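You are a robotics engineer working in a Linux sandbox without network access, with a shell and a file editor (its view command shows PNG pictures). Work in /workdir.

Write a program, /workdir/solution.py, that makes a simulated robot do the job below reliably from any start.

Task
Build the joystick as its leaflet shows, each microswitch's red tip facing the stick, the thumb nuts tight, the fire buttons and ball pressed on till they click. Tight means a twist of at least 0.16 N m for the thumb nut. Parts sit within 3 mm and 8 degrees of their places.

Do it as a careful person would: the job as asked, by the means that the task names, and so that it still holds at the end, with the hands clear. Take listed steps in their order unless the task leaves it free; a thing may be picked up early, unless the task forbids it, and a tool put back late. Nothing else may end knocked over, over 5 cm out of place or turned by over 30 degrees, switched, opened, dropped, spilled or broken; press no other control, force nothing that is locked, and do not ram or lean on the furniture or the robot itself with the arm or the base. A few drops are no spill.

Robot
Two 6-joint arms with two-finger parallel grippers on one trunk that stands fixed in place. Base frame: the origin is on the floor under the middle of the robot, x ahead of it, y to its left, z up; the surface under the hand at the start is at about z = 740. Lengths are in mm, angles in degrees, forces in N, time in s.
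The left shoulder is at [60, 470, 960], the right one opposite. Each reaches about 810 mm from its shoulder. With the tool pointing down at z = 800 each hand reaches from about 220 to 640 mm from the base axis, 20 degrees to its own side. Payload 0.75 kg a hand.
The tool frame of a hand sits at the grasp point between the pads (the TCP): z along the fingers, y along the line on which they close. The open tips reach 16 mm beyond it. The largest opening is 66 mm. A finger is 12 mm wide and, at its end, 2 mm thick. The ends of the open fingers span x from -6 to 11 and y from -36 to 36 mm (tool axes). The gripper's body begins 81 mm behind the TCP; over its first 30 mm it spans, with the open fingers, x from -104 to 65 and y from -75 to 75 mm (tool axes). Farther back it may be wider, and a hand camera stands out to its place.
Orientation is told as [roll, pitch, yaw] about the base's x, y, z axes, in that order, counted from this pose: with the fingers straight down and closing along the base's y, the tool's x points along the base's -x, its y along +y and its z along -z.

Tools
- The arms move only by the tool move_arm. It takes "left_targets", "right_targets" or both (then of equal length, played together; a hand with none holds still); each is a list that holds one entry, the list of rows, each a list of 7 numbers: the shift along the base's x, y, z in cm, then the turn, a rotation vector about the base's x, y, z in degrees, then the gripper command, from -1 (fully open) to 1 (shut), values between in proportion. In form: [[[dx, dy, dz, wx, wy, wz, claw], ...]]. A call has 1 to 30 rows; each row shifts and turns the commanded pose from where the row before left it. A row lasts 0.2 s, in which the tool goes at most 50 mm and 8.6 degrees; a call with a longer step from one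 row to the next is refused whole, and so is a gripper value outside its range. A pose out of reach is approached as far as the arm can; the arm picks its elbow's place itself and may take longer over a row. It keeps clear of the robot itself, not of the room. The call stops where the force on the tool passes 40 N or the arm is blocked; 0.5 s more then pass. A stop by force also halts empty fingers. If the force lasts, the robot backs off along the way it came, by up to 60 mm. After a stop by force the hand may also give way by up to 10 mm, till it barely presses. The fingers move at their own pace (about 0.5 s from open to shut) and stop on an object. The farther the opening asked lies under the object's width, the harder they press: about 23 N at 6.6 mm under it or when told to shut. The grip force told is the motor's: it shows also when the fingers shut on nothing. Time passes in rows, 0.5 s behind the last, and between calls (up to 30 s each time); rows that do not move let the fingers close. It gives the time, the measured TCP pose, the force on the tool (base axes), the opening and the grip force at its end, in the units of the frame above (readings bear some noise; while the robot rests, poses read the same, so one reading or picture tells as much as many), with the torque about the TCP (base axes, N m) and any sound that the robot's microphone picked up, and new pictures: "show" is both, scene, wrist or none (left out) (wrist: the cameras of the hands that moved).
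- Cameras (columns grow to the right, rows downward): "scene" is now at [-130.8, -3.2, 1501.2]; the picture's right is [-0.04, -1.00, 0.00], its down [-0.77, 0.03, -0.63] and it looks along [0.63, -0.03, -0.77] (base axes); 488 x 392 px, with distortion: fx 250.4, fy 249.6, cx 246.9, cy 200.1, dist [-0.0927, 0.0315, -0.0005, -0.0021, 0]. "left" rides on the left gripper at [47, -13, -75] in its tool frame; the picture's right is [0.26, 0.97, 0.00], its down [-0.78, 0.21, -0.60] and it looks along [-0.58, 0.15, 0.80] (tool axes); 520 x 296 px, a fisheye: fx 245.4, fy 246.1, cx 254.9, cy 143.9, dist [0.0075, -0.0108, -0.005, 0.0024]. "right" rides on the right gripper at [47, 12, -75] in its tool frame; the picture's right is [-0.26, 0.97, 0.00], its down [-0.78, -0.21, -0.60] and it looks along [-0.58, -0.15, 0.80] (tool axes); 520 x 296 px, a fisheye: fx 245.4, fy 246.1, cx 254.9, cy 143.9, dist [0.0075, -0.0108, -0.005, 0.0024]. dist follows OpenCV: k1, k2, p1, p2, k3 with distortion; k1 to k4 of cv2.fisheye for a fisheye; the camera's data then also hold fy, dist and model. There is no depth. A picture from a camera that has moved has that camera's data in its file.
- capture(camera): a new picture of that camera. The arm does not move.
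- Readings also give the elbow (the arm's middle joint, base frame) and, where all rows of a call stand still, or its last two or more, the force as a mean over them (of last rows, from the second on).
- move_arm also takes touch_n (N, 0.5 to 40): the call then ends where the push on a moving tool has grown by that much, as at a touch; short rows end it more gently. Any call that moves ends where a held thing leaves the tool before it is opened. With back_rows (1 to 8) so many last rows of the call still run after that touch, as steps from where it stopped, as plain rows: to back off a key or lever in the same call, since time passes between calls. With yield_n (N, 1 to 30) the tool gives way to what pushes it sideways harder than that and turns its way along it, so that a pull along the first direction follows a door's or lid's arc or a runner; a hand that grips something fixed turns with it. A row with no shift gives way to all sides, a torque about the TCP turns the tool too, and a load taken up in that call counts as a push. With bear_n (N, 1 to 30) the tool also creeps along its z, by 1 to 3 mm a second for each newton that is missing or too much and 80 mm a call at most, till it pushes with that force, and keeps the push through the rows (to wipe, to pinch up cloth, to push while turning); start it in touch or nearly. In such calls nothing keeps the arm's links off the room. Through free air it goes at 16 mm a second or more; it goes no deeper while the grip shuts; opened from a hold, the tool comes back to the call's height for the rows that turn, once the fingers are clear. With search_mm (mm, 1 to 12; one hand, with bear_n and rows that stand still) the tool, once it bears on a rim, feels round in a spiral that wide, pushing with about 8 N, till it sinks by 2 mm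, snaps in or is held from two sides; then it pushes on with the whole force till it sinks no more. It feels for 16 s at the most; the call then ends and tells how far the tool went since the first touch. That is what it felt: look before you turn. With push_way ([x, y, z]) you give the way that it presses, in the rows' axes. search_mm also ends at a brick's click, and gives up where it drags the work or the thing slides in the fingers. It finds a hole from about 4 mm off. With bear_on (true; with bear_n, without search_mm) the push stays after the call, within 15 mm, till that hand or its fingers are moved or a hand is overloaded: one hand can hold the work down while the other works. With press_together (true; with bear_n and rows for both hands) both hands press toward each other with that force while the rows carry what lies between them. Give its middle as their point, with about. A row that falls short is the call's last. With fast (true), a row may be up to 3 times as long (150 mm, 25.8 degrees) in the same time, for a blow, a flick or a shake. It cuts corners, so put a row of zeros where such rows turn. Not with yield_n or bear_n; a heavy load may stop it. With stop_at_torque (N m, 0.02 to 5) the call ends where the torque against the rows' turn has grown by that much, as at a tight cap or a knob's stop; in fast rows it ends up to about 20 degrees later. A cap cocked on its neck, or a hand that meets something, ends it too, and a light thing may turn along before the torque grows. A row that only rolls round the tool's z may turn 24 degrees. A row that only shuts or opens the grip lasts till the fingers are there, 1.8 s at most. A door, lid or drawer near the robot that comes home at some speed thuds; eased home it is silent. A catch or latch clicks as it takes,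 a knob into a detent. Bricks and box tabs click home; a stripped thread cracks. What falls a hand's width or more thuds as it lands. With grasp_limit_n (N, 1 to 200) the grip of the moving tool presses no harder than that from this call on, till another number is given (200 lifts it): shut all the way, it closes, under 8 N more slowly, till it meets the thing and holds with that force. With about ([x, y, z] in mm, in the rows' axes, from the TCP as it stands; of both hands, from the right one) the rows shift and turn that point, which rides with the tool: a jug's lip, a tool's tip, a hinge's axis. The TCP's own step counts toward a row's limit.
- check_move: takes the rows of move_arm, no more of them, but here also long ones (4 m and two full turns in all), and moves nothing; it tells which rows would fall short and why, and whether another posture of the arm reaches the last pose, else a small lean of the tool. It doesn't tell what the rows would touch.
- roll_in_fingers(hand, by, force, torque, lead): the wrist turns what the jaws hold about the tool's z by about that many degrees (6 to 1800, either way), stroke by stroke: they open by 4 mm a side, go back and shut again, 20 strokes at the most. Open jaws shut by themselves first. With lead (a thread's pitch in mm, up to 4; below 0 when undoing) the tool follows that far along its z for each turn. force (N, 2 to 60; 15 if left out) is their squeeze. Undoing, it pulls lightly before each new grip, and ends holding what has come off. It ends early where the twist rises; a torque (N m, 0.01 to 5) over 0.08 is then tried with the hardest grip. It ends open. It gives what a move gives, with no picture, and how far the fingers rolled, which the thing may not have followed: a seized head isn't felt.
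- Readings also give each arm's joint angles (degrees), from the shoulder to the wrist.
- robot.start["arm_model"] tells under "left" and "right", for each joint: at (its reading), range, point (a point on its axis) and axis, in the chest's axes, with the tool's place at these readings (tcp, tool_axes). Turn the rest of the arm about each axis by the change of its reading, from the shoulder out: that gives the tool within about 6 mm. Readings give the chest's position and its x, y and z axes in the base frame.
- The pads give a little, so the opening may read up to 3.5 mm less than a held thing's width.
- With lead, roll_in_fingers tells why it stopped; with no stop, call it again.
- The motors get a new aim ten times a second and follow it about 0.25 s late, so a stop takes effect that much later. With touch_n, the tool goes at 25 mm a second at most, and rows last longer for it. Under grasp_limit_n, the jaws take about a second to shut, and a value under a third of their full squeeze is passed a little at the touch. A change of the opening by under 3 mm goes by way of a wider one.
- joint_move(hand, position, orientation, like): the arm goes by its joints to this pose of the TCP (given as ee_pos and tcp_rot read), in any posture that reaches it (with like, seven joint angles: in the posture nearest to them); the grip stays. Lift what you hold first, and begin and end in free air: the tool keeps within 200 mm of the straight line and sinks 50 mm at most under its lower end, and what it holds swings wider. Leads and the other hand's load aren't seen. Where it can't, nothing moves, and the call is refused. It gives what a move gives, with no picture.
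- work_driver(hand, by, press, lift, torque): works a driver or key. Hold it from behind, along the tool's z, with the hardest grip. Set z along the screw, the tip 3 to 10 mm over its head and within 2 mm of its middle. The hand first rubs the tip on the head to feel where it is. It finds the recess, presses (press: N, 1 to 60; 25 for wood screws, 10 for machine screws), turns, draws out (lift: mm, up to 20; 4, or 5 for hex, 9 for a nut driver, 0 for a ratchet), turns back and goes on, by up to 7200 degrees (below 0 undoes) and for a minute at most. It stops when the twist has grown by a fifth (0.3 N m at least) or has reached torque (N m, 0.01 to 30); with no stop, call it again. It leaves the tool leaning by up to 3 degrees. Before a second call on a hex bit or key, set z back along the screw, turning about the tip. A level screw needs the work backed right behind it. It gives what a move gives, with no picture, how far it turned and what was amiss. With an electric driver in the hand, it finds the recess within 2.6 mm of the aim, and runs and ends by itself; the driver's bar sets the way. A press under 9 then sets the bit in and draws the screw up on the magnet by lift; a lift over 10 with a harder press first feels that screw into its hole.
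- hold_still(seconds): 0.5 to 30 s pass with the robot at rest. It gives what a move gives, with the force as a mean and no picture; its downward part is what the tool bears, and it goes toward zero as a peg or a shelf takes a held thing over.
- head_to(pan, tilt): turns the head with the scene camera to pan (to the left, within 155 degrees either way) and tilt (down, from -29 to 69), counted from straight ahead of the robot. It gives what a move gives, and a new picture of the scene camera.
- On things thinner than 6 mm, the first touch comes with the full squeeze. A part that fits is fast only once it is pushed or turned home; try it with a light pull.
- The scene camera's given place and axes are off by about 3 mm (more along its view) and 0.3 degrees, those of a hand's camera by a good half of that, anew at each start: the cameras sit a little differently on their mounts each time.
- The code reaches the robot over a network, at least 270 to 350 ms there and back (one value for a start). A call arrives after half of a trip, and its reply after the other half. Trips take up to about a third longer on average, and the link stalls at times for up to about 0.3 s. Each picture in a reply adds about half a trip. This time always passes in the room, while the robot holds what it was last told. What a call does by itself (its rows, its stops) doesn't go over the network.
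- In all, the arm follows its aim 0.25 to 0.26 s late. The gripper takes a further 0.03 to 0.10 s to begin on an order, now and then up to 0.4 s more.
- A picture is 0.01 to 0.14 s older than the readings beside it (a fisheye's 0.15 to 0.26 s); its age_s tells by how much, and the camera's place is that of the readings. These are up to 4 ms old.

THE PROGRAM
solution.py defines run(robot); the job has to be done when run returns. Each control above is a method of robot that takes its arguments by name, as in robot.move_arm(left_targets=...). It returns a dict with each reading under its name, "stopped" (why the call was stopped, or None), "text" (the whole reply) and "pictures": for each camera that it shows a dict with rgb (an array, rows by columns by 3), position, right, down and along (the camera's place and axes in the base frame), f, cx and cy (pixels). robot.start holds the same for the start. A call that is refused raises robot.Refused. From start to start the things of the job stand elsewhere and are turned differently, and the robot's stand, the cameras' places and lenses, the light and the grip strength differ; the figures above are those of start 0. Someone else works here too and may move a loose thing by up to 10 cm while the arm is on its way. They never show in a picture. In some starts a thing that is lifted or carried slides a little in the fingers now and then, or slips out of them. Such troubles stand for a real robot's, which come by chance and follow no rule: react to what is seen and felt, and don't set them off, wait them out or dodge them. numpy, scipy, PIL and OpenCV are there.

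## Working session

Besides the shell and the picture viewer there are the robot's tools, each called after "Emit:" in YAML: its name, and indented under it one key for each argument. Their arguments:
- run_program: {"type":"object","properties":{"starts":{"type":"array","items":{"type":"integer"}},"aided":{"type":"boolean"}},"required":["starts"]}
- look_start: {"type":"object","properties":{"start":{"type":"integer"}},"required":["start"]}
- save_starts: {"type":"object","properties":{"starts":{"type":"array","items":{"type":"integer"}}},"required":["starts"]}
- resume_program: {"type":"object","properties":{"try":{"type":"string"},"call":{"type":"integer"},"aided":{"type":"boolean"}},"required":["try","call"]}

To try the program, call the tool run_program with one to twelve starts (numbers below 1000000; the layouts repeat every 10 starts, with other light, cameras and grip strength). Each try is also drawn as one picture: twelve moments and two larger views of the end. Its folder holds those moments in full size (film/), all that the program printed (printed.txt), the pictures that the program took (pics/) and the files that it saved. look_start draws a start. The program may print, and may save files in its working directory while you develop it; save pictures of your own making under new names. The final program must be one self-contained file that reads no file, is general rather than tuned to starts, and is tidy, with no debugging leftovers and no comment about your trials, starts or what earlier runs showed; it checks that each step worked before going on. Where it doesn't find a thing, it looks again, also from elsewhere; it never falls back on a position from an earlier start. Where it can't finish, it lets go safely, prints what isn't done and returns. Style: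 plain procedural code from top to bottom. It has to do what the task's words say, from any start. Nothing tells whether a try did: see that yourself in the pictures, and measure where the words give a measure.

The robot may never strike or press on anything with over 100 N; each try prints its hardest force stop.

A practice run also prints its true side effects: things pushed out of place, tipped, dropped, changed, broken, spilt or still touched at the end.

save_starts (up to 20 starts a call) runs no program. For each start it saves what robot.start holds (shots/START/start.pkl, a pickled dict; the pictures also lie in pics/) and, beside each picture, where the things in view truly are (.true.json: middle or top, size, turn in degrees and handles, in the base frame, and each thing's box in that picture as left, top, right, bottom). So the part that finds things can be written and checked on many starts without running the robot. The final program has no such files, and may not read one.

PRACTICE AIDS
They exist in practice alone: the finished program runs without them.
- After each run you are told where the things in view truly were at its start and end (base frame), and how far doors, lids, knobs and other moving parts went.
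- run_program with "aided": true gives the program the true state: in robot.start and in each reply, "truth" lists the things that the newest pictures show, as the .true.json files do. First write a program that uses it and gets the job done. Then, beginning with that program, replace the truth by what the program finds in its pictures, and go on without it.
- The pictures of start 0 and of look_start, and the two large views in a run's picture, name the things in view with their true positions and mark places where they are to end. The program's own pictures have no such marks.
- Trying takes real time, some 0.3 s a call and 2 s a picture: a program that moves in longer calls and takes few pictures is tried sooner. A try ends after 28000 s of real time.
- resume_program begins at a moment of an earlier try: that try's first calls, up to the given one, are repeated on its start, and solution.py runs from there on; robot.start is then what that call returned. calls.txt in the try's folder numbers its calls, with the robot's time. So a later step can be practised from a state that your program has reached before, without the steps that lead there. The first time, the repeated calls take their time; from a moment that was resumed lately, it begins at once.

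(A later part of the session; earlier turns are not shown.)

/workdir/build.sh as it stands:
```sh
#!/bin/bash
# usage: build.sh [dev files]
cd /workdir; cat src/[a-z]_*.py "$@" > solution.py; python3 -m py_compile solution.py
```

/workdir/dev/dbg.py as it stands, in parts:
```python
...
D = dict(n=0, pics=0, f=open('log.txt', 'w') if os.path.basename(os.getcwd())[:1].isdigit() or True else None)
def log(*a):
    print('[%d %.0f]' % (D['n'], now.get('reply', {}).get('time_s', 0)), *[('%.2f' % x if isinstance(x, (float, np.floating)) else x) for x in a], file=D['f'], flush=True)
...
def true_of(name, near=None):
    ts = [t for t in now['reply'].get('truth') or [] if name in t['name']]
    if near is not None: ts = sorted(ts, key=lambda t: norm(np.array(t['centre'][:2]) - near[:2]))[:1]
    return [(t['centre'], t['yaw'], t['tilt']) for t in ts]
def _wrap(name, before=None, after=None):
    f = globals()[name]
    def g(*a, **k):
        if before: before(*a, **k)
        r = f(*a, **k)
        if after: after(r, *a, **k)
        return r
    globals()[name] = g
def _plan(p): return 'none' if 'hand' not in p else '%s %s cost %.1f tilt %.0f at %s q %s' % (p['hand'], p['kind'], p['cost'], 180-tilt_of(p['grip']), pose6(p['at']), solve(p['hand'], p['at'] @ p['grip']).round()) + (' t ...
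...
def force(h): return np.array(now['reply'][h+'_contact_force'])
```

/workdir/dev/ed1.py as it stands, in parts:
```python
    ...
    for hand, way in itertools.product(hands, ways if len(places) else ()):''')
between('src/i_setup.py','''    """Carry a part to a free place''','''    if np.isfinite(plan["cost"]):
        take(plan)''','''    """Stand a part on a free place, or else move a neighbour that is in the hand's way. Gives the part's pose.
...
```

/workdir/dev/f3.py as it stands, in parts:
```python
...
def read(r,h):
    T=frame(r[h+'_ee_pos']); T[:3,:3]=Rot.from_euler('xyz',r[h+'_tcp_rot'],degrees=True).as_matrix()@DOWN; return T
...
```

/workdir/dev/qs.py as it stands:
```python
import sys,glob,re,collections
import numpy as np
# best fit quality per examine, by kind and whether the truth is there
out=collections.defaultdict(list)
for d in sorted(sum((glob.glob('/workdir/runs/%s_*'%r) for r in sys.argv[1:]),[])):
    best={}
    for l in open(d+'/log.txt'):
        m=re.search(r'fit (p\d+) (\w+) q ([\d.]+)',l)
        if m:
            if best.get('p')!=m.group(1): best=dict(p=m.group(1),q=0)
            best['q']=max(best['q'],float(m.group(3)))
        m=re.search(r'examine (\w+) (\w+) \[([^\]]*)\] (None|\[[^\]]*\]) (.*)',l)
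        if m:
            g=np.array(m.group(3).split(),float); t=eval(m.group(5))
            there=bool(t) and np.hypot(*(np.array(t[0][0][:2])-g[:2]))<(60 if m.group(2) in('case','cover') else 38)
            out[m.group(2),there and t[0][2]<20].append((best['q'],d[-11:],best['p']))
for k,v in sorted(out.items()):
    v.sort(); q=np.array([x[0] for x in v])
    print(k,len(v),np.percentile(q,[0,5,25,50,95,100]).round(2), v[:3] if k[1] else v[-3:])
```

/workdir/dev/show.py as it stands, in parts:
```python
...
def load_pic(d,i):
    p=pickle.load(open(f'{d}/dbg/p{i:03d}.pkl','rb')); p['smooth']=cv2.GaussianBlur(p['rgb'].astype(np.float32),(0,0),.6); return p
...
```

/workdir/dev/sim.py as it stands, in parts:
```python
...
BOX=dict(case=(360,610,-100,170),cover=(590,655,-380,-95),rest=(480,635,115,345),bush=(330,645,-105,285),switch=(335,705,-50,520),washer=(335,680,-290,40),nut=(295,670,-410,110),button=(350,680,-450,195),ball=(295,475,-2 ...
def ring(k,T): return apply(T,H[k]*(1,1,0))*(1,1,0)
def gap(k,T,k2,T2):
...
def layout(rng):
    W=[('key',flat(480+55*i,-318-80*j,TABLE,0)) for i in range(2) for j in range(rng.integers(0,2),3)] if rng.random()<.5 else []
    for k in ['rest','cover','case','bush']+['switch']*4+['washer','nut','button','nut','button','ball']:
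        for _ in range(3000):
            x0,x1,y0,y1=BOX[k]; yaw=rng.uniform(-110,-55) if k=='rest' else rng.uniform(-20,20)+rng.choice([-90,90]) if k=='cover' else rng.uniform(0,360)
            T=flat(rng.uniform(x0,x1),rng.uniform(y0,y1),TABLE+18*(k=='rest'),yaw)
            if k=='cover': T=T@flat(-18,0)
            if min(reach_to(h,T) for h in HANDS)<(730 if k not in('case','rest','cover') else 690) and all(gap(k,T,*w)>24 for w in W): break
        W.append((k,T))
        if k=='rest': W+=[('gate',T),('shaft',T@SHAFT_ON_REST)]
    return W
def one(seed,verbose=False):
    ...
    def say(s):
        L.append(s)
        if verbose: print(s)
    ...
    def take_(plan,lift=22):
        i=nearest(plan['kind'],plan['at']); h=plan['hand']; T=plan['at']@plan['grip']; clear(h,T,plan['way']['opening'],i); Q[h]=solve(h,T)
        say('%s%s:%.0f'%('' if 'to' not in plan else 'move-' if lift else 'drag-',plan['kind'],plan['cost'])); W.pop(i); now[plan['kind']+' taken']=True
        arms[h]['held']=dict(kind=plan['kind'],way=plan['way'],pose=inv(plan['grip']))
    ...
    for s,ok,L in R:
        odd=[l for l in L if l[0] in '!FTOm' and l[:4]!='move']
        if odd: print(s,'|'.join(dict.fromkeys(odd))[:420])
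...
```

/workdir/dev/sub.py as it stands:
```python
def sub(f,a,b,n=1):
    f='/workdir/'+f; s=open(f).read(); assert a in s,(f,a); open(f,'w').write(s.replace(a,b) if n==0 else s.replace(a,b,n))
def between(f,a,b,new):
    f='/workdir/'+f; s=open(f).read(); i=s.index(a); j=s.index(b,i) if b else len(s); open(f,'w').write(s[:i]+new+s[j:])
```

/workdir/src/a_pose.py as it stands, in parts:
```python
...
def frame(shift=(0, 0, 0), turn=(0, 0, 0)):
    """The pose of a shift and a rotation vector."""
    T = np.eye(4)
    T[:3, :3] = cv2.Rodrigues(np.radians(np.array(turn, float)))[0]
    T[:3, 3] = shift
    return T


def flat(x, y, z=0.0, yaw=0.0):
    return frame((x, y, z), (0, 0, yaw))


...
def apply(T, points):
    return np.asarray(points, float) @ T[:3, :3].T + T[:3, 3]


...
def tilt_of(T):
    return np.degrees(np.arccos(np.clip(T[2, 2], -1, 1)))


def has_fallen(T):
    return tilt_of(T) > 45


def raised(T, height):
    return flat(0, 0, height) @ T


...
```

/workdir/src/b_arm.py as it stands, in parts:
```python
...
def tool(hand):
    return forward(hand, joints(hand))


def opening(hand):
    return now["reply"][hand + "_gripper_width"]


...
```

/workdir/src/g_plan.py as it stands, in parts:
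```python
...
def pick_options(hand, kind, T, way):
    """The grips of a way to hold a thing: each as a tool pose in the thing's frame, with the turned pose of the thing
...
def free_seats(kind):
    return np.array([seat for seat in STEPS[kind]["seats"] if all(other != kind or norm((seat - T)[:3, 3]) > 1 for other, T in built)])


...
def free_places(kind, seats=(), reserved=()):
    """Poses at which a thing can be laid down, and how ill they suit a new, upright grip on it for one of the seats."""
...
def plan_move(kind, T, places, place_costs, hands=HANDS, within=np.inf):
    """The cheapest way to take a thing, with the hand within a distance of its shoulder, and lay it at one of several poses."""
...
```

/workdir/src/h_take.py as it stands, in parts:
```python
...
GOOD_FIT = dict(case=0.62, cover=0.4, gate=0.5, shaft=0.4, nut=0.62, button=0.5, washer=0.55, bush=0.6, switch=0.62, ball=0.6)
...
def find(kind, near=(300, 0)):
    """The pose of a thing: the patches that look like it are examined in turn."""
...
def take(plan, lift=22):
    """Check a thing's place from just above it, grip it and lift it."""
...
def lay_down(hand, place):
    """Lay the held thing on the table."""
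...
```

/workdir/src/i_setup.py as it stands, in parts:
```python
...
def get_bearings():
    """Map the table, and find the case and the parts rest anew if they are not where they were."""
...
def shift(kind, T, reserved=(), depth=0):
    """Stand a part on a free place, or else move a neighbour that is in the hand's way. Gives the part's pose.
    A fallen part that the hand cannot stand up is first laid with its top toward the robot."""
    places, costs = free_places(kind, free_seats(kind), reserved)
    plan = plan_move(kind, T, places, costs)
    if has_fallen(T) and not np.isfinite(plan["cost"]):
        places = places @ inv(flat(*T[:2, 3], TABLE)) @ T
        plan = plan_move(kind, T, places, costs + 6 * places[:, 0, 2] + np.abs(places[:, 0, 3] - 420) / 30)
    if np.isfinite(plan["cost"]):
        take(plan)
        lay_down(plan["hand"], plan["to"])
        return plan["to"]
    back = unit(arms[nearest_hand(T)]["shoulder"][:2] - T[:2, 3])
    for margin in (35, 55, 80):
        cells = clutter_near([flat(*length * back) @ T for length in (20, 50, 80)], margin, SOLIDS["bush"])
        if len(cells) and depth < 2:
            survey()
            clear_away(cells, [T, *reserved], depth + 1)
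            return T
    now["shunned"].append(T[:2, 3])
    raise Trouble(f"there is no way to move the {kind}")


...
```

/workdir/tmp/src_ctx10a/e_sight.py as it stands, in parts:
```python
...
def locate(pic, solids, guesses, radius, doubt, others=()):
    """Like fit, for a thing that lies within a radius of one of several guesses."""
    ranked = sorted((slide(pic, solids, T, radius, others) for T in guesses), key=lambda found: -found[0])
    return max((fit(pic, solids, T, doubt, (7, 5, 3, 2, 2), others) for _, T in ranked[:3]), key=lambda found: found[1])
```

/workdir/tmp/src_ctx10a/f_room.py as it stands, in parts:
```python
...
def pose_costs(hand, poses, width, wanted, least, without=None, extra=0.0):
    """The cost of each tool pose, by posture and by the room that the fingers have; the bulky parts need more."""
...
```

```bash
cd /workdir/dev && python3 - <<'E'
from sub import *
sub('dev/sim.py','''        W.append((k,T))
        if k=='rest\'''','''        if os.environ.get('FALL') and k in FALLEN and not any(w[0]==k for w in W):
            M=frame(turn=(0,FALLEN[k],0))@flat(0,0,-HULL[k][:,2].max()/2); T=T@flat(0,0,-apply(M,HULL[k])[:,2].min())@M
        W.append((k,T))
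        if k=='rest\'''')
sub('dev/sim.py','''def ring(k,T): return apply(T,H[k]*(1,1,0))*(1,1,0)''','''def ring(k,T): return apply(T,H[k])*(1,1,0)''')
sub('dev/sim.py','''say('%s%s:%.0f'%(''','''say('f'*int(has_fallen(plan['at']))+'F'*int(has_fallen(plan.get('to',np.eye(4))))+'%s%s:%.0f'%(''')
sub('dev/sim.py',"""l[0] in '!FTOm'""","""l[0] in '!FTOmf'""")
E
nproc; OMP_NUM_THREADS=1 FALL=1 timeout 560 python3 sim.py 0 30 | cut -c1-250
```

```text
2
0 fmove-nut:13|!there is no way to move the button.|miss button|FAIL there is no way to move the button
1 fmove-nut:4|fmove-button:7
2 fmove-button:15|fFmove-nut:12|fmove-nut:7
3 fFmove-nut:13|fFmove-nut:7|fFmove-nut:6|!there is no way to fit the nut.|FAIL there is no way to fit the nut
4 fFmove-nut:15|fmove-nut:6|fmove-button:7
5 fFmove-nut:21|fmove-nut:6|fFmove-button:8|fFmove-button:6|fmove-button:10
6 !there is no way to move the nut.|miss nut|FAIL there is no way to move the nut
7 fmove-nut:4|fFmove-button:18|fmove-button:8
8 fmove-nut:5|fFmove-button:8|fmove-button:7
9 fmove-nut:5|fmove-button:6
10 fmove-nut:7|fFmove-button:4|fmove-button:5
11 fmove-nut:4|fmove-button:4
12 !there is no way to move the nut.|miss nut|FAIL there is no way to move the nut
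13 !there is no way to fit the nut.|FAIL there is no way to fit the nut
14 fmove-nut:4|fmove-button:9
15 fmove-nut:5|fmove-button:6
16 fFmove-nut:19|fmove-nut:7|fmove-button:4
17 !there is no way to fit the nut.|FAIL there is no way to fit the nut
18 fFmove-nut:4|fmove-nut:6|fmove-button:4
19 fmove-nut:9|fmove-button:4
20 fmove-nut:6|fmove-button:7
21 fmove-nut:5|fmove-button:6
22 !there is no way to fit the nut.|FAIL there is no way to fit the nut
23 fFmove-nut:7|fFmove-nut:6|!there is no way to fit the nut.|FAIL there is no way to fit the nut
24 fmove-nut:8|fmove-button:4
25 fmove-nut:8|fmove-button:5
26 fFmove-nut:6|fmove-nut:7|fmove-button:4
27 fmove-nut:6|fmove-button:5
28 fmove-nut:4|fmove-button:4
29 fmove-nut:7|fmove-button:4
ok 22 of 30 moves 7.9 305s
```

```bash
cd /workdir/dev && for s in 3 13 6 12; do echo == $s; OMP_NUM_THREADS=1 FALL=1 python3 sim.py $s | cut -c1-200 | tail -14; done
```

```text
== 3
@ [ 425. -165.] []
fFmove-nut:6
@ [ 425. -165.] []
fFmove-nut:6
@ [ 425. -165.] []
fFmove-nut:6
@ [ 425. -165.] []
fFmove-nut:6
@ [ 425. -165.] []
FAIL there is no way to fit the nut
left [ 425. -165.] reach 732 cost inf postures 9 blade ok 9 bulk ok 1 best bulk 6.1 both 1
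left [ 425. -165.] reach 732 cost inf postures 10 blade ok 10 bulk ok 1 best bulk 8.7 both 1
right [ 425. -165.] reach 476 cost 8.3 postures 133 blade ok 119 bulk ok 39 best bulk 44.9 both 36
right [ 425. -165.] reach 476 cost 7.8 postures 132 blade ok 118 bulk ok 38 best bulk 44.8 both 36
== 13
move-washer:0
@ [ 545. -195.] []
!there is no way to fit the nut.
move-washer:0
@ [ 545. -195.] []
move-washer:0
@ [ 545. -195.] []
move-washer:0
@ [ 545. -195.] []
move-washer:0
@ [ 545. -195.] []
move-washer:0
@ [ 545. -195.] []
FAIL there is no way to fit the nut
== 6
miss nut
!there is no way to move the nut.
miss nut
!there is no way to move the nut.
miss nut
!there is no way to move the nut.
miss nut
!there is no way to move the nut.
miss nut
FAIL there is no way to move the nut
left [547.29   5.63] reach 673 cost inf postures 16 blade ok 16 bulk ok 8 best bulk 44.2 both 8
left [547.29   5.63] reach 673 cost inf postures 18 blade ok 18 bulk ok 9 best bulk 47.7 both 9
right [547.29   5.63] reach 681 cost inf postures 13 blade ok 13 bulk ok 3 best bulk 17.0 both 3
right [547.29   5.63] reach 681 cost inf postures 13 blade ok 13 bulk ok 4 best bulk 13.5 both 4
== 12
miss nut
!there is no way to move the nut.
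miss nut
!there is no way to move the nut.
miss nut
!there is no way to move the nut.
miss nut
!there is no way to move the nut.
miss nut
!there is no way to move the nut.
miss nut
FAIL there is no way to move the nut
left [584.06  59.02] reach 666 cost inf postures 42 blade ok 42 bulk ok 11 best bulk 33.4 both 11
left [584.06  59.02] reach 666 cost inf postures 39 blade ok 39 bulk ok 10 best bulk 30.3 both 10
```

```bash
cd /workdir/dev && python3 - <<'E'
from sub import *
sub('src/i_setup.py','''        places = places @ inv(flat(*T[:2, 3], TABLE)) @ T
        plan = plan_move(kind, T, places, costs + 6 * places[:, 0, 2] + np.abs(places[:, 0, 3] - 420) / 30)
''','''        places, way = places @ inv(flat(*T[:2, 3], TABLE)) @ T, HOLDS[kind][-1]
        grips, _, _, leans = pick_options("right", kind, T, way)
        next_grip = [pose_costs(hand, places[:, None] @ grips[np.isin(leans, (40, 52))], way["opening"], 15, 6, kind, costs[:, None]) for hand in HANDS]
        plan = plan_move(kind, T, places, np.min(next_grip, (0, 2)))
''')
sub('src/i_setup.py','is first laid with its top toward the robot','is first laid where it can')
E
OMP_NUM_THREADS=1 FALL=1 timeout 560 python3 sim.py 0 30 | cut -c1-250 | grep -E "FAIL|fF|ok|TOUCH|ON"
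```

```text
0 fmove-nut:13|!there is no way to move the button.|miss button|FAIL there is no way to move the button
2 fmove-button:15|fFmove-nut:18|fmove-nut:6
3 fFmove-nut:18|fmove-nut:4|fFmove-button:14|fmove-button:3
4 fFmove-nut:20|fmove-nut:6|fmove-button:7
5 fFmove-nut:27|fmove-nut:3|fFmove-button:13|fmove-button:5
6 !there is no way to move the nut.|miss nut|FAIL there is no way to move the nut
7 fmove-nut:4|fFmove-button:24|fmove-button:4
8 fmove-nut:5|fFmove-button:14|fmove-button:6
10 fmove-nut:7|fFmove-button:9|fmove-button:4
12 !there is no way to move the nut.|miss nut|FAIL there is no way to move the nut
13 !there is no way to fit the nut.|FAIL there is no way to fit the nut
16 fFmove-nut:25|fmove-nut:4|fmove-button:4
17 !there is no way to fit the nut.|FAIL there is no way to fit the nut
18 fFmove-nut:9|fmove-nut:6|fmove-button:4
22 !there is no way to fit the nut.|FAIL there is no way to fit the nut
23 fFmove-nut:13|fmove-nut:6|fFmove-button:37|fmove-button:6
26 fFmove-nut:12|fmove-nut:6|fmove-button:4
ok 24 of 30 moves 7.9 300s
```

```bash
cd /workdir && diff -rq src tmp/src_ctx10a; cd dev && OMP_NUM_THREADS=1 timeout 500 python3 sim.py 100 24 | cut -c1-200 | tail -12
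```

```text
Files src/a_pose.py and tmp/src_ctx10a/a_pose.py differ
Files src/b_arm.py and tmp/src_ctx10a/b_arm.py differ
Files src/g_plan.py and tmp/src_ctx10a/g_plan.py differ
Files src/h_take.py and tmp/src_ctx10a/h_take.py differ
Files src/i_setup.py and tmp/src_ctx10a/i_setup.py differ
Files src/j_fit.py and tmp/src_ctx10a/j_fit.py differ
Files src/k_finish.py and tmp/src_ctx10a/k_finish.py differ
ok 24 of 24 moves 4.4 138s
```

```bash
cd /workdir && sed -n '/^def see_fallen/,/^def candidates/p;/^def examine/,/^def guesses_at/p;/^def feel_ledge/,/^def see_held/p' src/h_take.py; sed -n '/^def shift/,/^def clear_away/p' src/i_setup.py
```

```text
def see_fallen(pic, kind, place):
    """The pose of a part that lies on its side near a place, if one does."""
    T = frame(turn=(0, FALLEN[kind], 0)) @ flat(0, 0, -HULL[kind][:, 2].max() / 2)
    guesses = [flat(*place, TABLE - apply(T, HULL[kind])[:, 2].min(), yaw) @ T for yaw in range(0, 360, 20)]
    T, quality, _ = locate(pic, [dict(s, weight=1) for s in SOLIDS[kind]], guesses, 38, (0.5, 8, 8, 12, 1, 0.3))
    return T if quality > 0.75 else None


def candidates(kind, pic, blobs, near):
def examine(hand, kind, guess, heading=None, sure=False):
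    """Look at a place from close by. Gives the thing's pose if it lies there. Views of the case also calibrate the arm."""
    park(OTHER[hand])
    pic = look_at(hand, guess[:3, 3] + (45 if kind == "case" and is_built("shaft") else 10) * UP, 1.45 if kind in LARGE else 1.1, heading)
    if kind in ("case", "gate"):
        yaws = [turn + flip for turn in ((-4, 0, 4) if sure else range(-10, 11, 4)) for flip in ((0,) if sure or kind == "gate" else (0, 180))]
    else:
        yaws = [0] if kind in ROUND else range(0, 360, 5 if kind == "cover" else 12)
    solids, doubt = (assembly(), (10, 10, 10, 3, 3, 8)) if kind == "case" else (SOLIDS[kind], (8, 8, 0.5, 0.3, 0.3, 8))
    T, quality, information = locate(pic, solids, [guess @ flat(0, 0, 0, yaw) for yaw in yaws], 38, doubt)
    fallen = see_fallen(pic, kind, guess[:2, 3]) if kind in FALLEN and quality < 0.75 else None
    if fallen is not None or quality < GOOD_FIT["cover" if kind == "case" and is_built("cover") else kind]:
        return fallen
    if kind == "nut" and locate(pic, SOLIDS["washer"], [T], 8, doubt)[1] > quality:
        return None
    if kind == "case" and not built:
        T = add_sighting(hand, pic, T, information, now["case moves"])
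    if kind == "gate" and not now["gate taken"]:
        stand = SOLIDS["rest"] + moved(SOLIDS["shaft"], SHAFT_ON_REST) * (not now["shaft taken"])
        T = max(T @ TURNS["gate"], key=lambda M: fit(pic, stand, M, (1, 1, 1, 0.5, 0.5, 1), (3, 2), [(SOLIDS["gate"], T)])[1])
        known["rest"] = T
    trim_map(pic, T)
    return flat(*T[:2, 3], guess[2, 3], yaw_of(T))


def guesses_at(kind, near):
def feel_ledge(hand, way, width):
    """Narrow the fingers to a width above a part's ledge, and set their tips on it."""
    for _ in range(3):
        set_fingers(hand, width)
        if opening(hand) < width + 2:
            break
        let_go(hand, way["opening"], 3)
    touch_down(hand)


def take(plan, lift=22):
    """Check a thing's place from just above it, grip it and lift it."""
    hand, kind, way, T = plan["hand"], plan["kind"], plan["way"], plan["at"]
    hover = 26 if kind in ("case", "ball") else 16
    view = raised(T @ plan["grip"], 54 if kind == "shaft" else hover + 12)
    view[:2, 3] += 1.6 * max(inv(plan["grip"])[0, 3] - 15, 0) * unit(view[:2, 0])   # the thing's foot is in the picture
    park(OTHER[hand])
    arms[hand]["claw"] = claw_for(way["opening"] + 14)
    travel(hand, solve(hand, view))
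    solids = assembly() if kind == "case" else SOLIDS[kind]
    doubt = (0.4, 4, 4, 4, 0.3, 0.3) if has_fallen(T) else (4, 4, 0.4, 0.3, 0.3, 4)
    seen, quality, _ = locate(snap(hand), solids, [T], 12, doubt, bodies(kind))
    if quality < 0.7 * GOOD_FIT[kind]:
        known.pop("rest" if kind in ("shaft", "gate") else kind, None)
        raise Trouble(f"the {kind} is not where it was")
    seen = frame((seen - T)[:3, 3]) @ T if kind in ROUND else flat(*seen[:3, 3], yaw_of(seen))
    goal = raised(seen @ plan["grip"], way["ledge"] + 3.5 - way["low"] if way["ledge"] else 0)
    arms[hand]["claw"] = claw_for(way["opening"])
    glide(hand, raised(goal, hover))
    settle(hand, raised(goal, hover), 1.5, tries=2)
    glide(hand, raised(goal, 0.5), pace=0.2)
    settle(hand, goal, 1.0, tries=2)
    if norm(apply(tool(hand), TIP) - apply(goal, TIP)) > 5:
        raise Trouble(f"the fingers did not get down to the {kind}")
    if way["ledge"]:   # it tells the height of the grip, and a button cannot tip between fingers that rest on it
        feel_ledge(hand, way, way["width"] + (2 if kind == "button" else 5))
        goal = raised(goal, apply(tool(hand), TIP)[2] - apply(goal, TIP)[2] + way["low"] - way["ledge"])
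        if way["low"] > way["ledge"]:
            settle(hand, goal, 1.0, tries=2)
    missed = apply(inv(tool(hand)), apply(goal, TIP)) - TIP
    grip(hand, kind, way, frame(missed * (1, 0, 1)) @ inv(plan["grip"]), lift)
    now[kind + " taken"] = True


def see_held(hand, pic):
def shift(kind, T, reserved=(), depth=0):
    """Stand a part on a free place, or else move a neighbour that is in the hand's way. Gives the part's pose.
    A fallen part that the hand cannot stand up is first laid where it can."""
    places, costs = free_places(kind, free_seats(kind), reserved)
    plan = plan_move(kind, T, places, costs)
    if has_fallen(T) and not np.isfinite(plan["cost"]):
        places, way = places @ inv(flat(*T[:2, 3], TABLE)) @ T, HOLDS[kind][-1]
        grips, _, _, leans = pick_options("right", kind, T, way)
        next_grip = [pose_costs(hand, places[:, None] @ grips[np.isin(leans, (40, 52))], way["opening"], 15, 6, kind, costs[:, None]) for hand in HANDS]
        plan = plan_move(kind, T, places, np.min(next_grip, (0, 2)))
    if np.isfinite(plan["cost"]):
        take(plan)
        lay_down(plan["hand"], plan["to"])
        return plan["to"]
    back = unit(arms[nearest_hand(T)]["shoulder"][:2] - T[:2, 3])
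    for margin in (35, 55, 80):
        cells = clutter_near([flat(*length * back) @ T for length in (20, 50, 80)], margin, SOLIDS["bush"])
        if len(cells) and depth < 2:
            survey()
            clear_away(cells, [T, *reserved], depth + 1)
            return T
    now["shunned"].append(T[:2, 3])
    raise Trouble(f"there is no way to move the {kind}")


def clear_away(cells, reserved, depth=0):
```

```bash
cd /workdir && cat > dev/e52.py <<'E'
_wrap('touch_down', lambda h: D.update(z1=apply(tool(h), TIP)[2], n1=D['n']), lambda r, h: log('TOUCH went', D['z1'] - apply(tool(h), TIP)[2], 'steps', D['n'] - D['n1'], 'at', apply(tool(h), TIP)[2] - TABLE, opening(h), force(h)))
_wrap('see_fallen', None, lambda r, p, k, at: r is not None and log('FALLEN p%d' % p['id'], k, r[:3, 3], r[:3, 2], true_of(k, r[:3, 3])))
_see_held = see_held
def see_held(hand, pic):
    _see_held(hand, pic); h = arms[hand]['held']; T = tool(hand) @ h['pose']
    if h['kind'] == 'shaft': log('HELD p%d' % pic['id'], h['kind'], 'tilt', tilt_of(T), 'foot', h['pose'][:3, 3], 'true', true_of(h['kind'], T[:3, 3]))
def topple(kind):
    get_bearings(); T = find(kind); places, costs = free_places(kind)
    M = frame(turn=(0, FALLEN[kind], 0)) @ flat(0, 0, -HULL[kind][:, 2].max() / 2); M = raised(M, -apply(M, HULL[kind])[:, 2].min())
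    saved = HOLDS[kind]; HOLDS[kind] = saved[-1:]
    plan = plan_move(kind, T, np.r_[places @ M, places @ M @ flat(0, 0, 0, 180)], np.r_[costs, costs] + np.random.default_rng(D['n']).uniform(0, 8, 2 * len(costs)))
    HOLDS[kind] = saved; log('TOPPLE', _plan(plan))
    if np.isfinite(plan['cost']): take(plan); lay_down(plan['hand'], plan['to']); D['block'] = D['n'] % 2
_plan_move = plan_move
def plan_move(kind, T, *a, **k):
    if has_fallen(T) and D.pop('block', 0): log('BLOCKED'); return dict(cost=np.inf)
    return _plan_move(kind, T, *a, **k)
_fetch = fetch
def fetch(kind):
    chosen = int(round(abs(now['robot'].start['left_ee_pos'][0]) * 10 + abs(now['robot'].start['right_ee_pos'][1]) * 10)) % 5 < 2
    if kind in FALLEN and chosen and len(free_seats(kind)) == 1 and not D.get('t' + kind):
        D['t' + kind] = 1; topple(kind)
    _fetch(kind)
E
cat > dev/t_fp.py <<'E'
from show import *
import re
for d in sorted(glob.glob('/workdir/runs/04[3-6]_*')):
    best={}
    for l in open(d+'/log.txt'):
        m=re.search(r'fit p(\d+) (\w+) q ([\d.]+)',l)
        if m:
            if best.get('p')!=m.group(1): best=dict(p=m.group(1),q=0)
            best['q']=max(best['q'],float(m.group(3)))
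        m=re.search(r'examine (\w+) (nut|button) \[([^\]]*)\] (None|\[[^\]]*\]) (.*)',l)
        if m and best['q']<.75:
            g=np.array(m.group(3).split(),float); kind=m.group(2); p=load_pic(d,int(best['p']))
            T = frame(turn=(0, FALLEN[kind], 0)) @ flat(0, 0, -HULL[kind][:, 2].max() / 2)
            guesses = [flat(*g[:2], TABLE - apply(T, HULL[kind])[:, 2].min(), yaw) @ T for yaw in range(0, 360, 20)]
            T, q, _ = locate(p, [dict(s, weight=1) for s in SOLIDS[kind]], guesses, 38, (0.5, 8, 8, 12, 1, 0.3))
            print(d[-11:],best['p'],kind,best['q'],'%.2f'%q,m.group(5),flush=True)
E
(cd dev && OMP_NUM_THREADS=1 timeout 400 python3 t_fp.py > ../tmp/fp.txt 2>&1; sort -k5 -r ../tmp/fp.txt | head -14 | cut -c1-120; wc -l ../tmp/fp.txt)
./build.sh dev/dbg.py dev/x2.py dev/e52.py && python3 -c "import ast;ast.parse(open('solution.py').read())" && python3 -m pyflakes solution.py 2>/dev/null | head
```

```text
046_start32 132 nut 0.56 0.93 [([445.0, -12.0, 752.0], 85.0, 90)]
046_start32 127 nut 0.57 0.91 [([445.0, -12.0, 752.0], 85.0, 90)]
046_start32 139 nut 0.6 0.89 [([445.0, -12.0, 752.0], 85.0, 90)]
046_start32 143 nut 0.62 0.87 [([445.0, -12.0, 752.0], 85.0, 90)]
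046_start32 122 nut 0.61 0.87 [([445.0, -12.0, 752.0], 85.0, 90)]
046_start32 102 nut 0.6 0.87 [([445.0, -12.0, 752.0], 85.0, 90)]
044_start25 103 button 0.34 0.86 [([476.0, -120.0, 754.0], 58.0, 80)]
044_start25 169 button 0.42 0.85 [([476.0, -120.0, 754.0], 58.0, 80)]
044_start25 151 button 0.38 0.84 [([476.0, -120.0, 754.0], 58.0, 80)]
044_start25 127 button 0.39 0.80 [([476.0, -120.0, 754.0], 58.0, 80)]
044_start25 82 button 0.4 0.79 [([476.0, -120.0, 754.0], 58.0, 80)]
046_start32 167 nut 0.25 0.74 [([269.0, -125.0, 791.0], 164.0, 0)]
046_start35 191 nut 0.53 0.74 [([251.0, 36.0, 791.0], -101.0, 0)]
046_start35 169 nut 0.45 0.74 [([251.0, 36.0, 791.0], -101.0, 0)]
173 ../tmp/fp.txt
```

```bash
cd /workdir && grep button tmp/fp.txt | sort -k5 -r | head -24 | cut -c1-90; grep nut tmp/fp.txt | sort -k5 -r | sed -n 7,18p | cut -c1-90; cd dev; python3 show.py 046_start35 191 169 -raw -c 2 -s 1.2
```

```text
044_start25 103 button 0.34 0.86 [([476.0, -120.0, 754.0], 58.0, 80)]
044_start25 169 button 0.42 0.85 [([476.0, -120.0, 754.0], 58.0, 80)]
044_start25 151 button 0.38 0.84 [([476.0, -120.0, 754.0], 58.0, 80)]
044_start25 127 button 0.39 0.80 [([476.0, -120.0, 754.0], 58.0, 80)]
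044_start25 82 button 0.4 0.79 [([476.0, -120.0, 754.0], 58.0, 80)]
044_start25 90 button 0.42 0.71 [([476.0, -120.0, 754.0], 58.0, 80)]
044_start25 138 button 0.37 0.71 [([476.0, -120.0, 754.0], 58.0, 80)]
044_start25 114 button 0.38 0.70 [([476.0, -120.0, 754.0], 58.0, 80)]
044_start25 156 button 0.38 0.69 [([476.0, -120.0, 754.0], 58.0, 80)]
044_start25 91 button 0.28 0.46 [([476.0, -120.0, 754.0], 58.0, 80)]
044_start25 118 button 0.34 0.46 [([476.0, -120.0, 754.0], 58.0, 80)]
044_start25 145 button 0.32 0.45 [([476.0, -120.0, 754.0], 58.0, 80)]
044_start25 147 button 0.34 0.44 [([476.0, -120.0, 754.0], 58.0, 80)]
/044_start3 79 button 0.24 0.44 [([310.0, -76.0, 790.0], 125.0, 40)]
044_start25 160 button 0.37 0.43 [([476.0, -120.0, 754.0], 58.0, 80)]
044_start25 139 button 0.27 0.43 [([476.0, -120.0, 754.0], 58.0, 80)]
044_start25 123 button 0.36 0.43 [([476.0, -120.0, 754.0], 58.0, 80)]
044_start25 115 button 0.23 0.43 [([476.0, -120.0, 754.0], 58.0, 80)]
/044_start3 153 button 0.29 0.43 [([310.0, -76.0, 790.0], 125.0, 40)]
044_start25 94 button 0.35 0.40 [([476.0, -120.0, 754.0], 58.0, 80)]
044_start25 163 button 0.33 0.40 [([476.0, -120.0, 754.0], 58.0, 80)]
044_start25 157 button 0.29 0.40 [([476.0, -120.0, 754.0], 58.0, 80)]
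/044_start3 84 button 0.24 0.39 [([310.0, -76.0, 790.0], 125.0, 40)]
/044_start3 109 button 0.22 0.39 [([310.0, -76.0, 790.0], 125.0, 40)]
046_start32 167 nut 0.25 0.74 [([269.0, -125.0, 791.0], 164.0, 0)]
046_start35 191 nut 0.53 0.74 [([251.0, 36.0, 791.0], -101.0, 0)]
046_start35 169 nut 0.45 0.74 [([251.0, 36.0, 791.0], -101.0, 0)]
046_start32 152 nut 0.48 0.69 [([263.0, -497.0, 747.0], 35.0, 0)]
046_start35 179 nut 0.39 0.68 [([251.0, 36.0, 791.0], -101.0, 0)]
046_start35 178 nut 0.31 0.68 [([251.0, 36.0, 791.0], -101.0, 0)]
046_start32 151 nut 0.6 0.67 [([263.0, -497.0, 747.0], 35.0, 0)]
046_start35 147 nut 0.42 0.67 [([251.0, 36.0, 791.0], -101.0, 0)]
046_start32 136 nut 0.31 0.65 [([269.0, -125.0, 791.0], 164.0, 0)]
046_start35 157 nut 0.5 0.65 [([251.0, 36.0, 791.0], -101.0, 0)]
046_start35 155 nut 0.39 0.65 [([251.0, 36.0, 791.0], -101.0, 0)]
046_start32 137 nut 0.4 0.64 [([269.0, -125.0, 791.0], 164.0, 0)]
```

View /workdir/tmp/a.png

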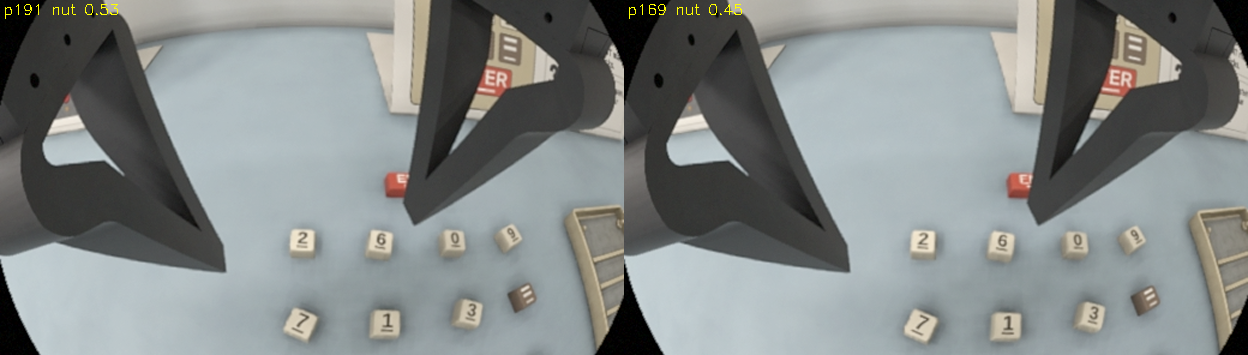

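```bash
cd /workdir/dev && python3 - <<'E'
from sub import *
sub('src/h_take.py','return T if quality > 0.75 else None','return T if quality > 1.31 * GOOD_FIT[kind] else None')
E
cd .. && ./build.sh dev/dbg.py dev/x2.py dev/e52.py && python3 -c "import ast;ast.parse(open('solution.py').read())"
```

```text
(no output)
```

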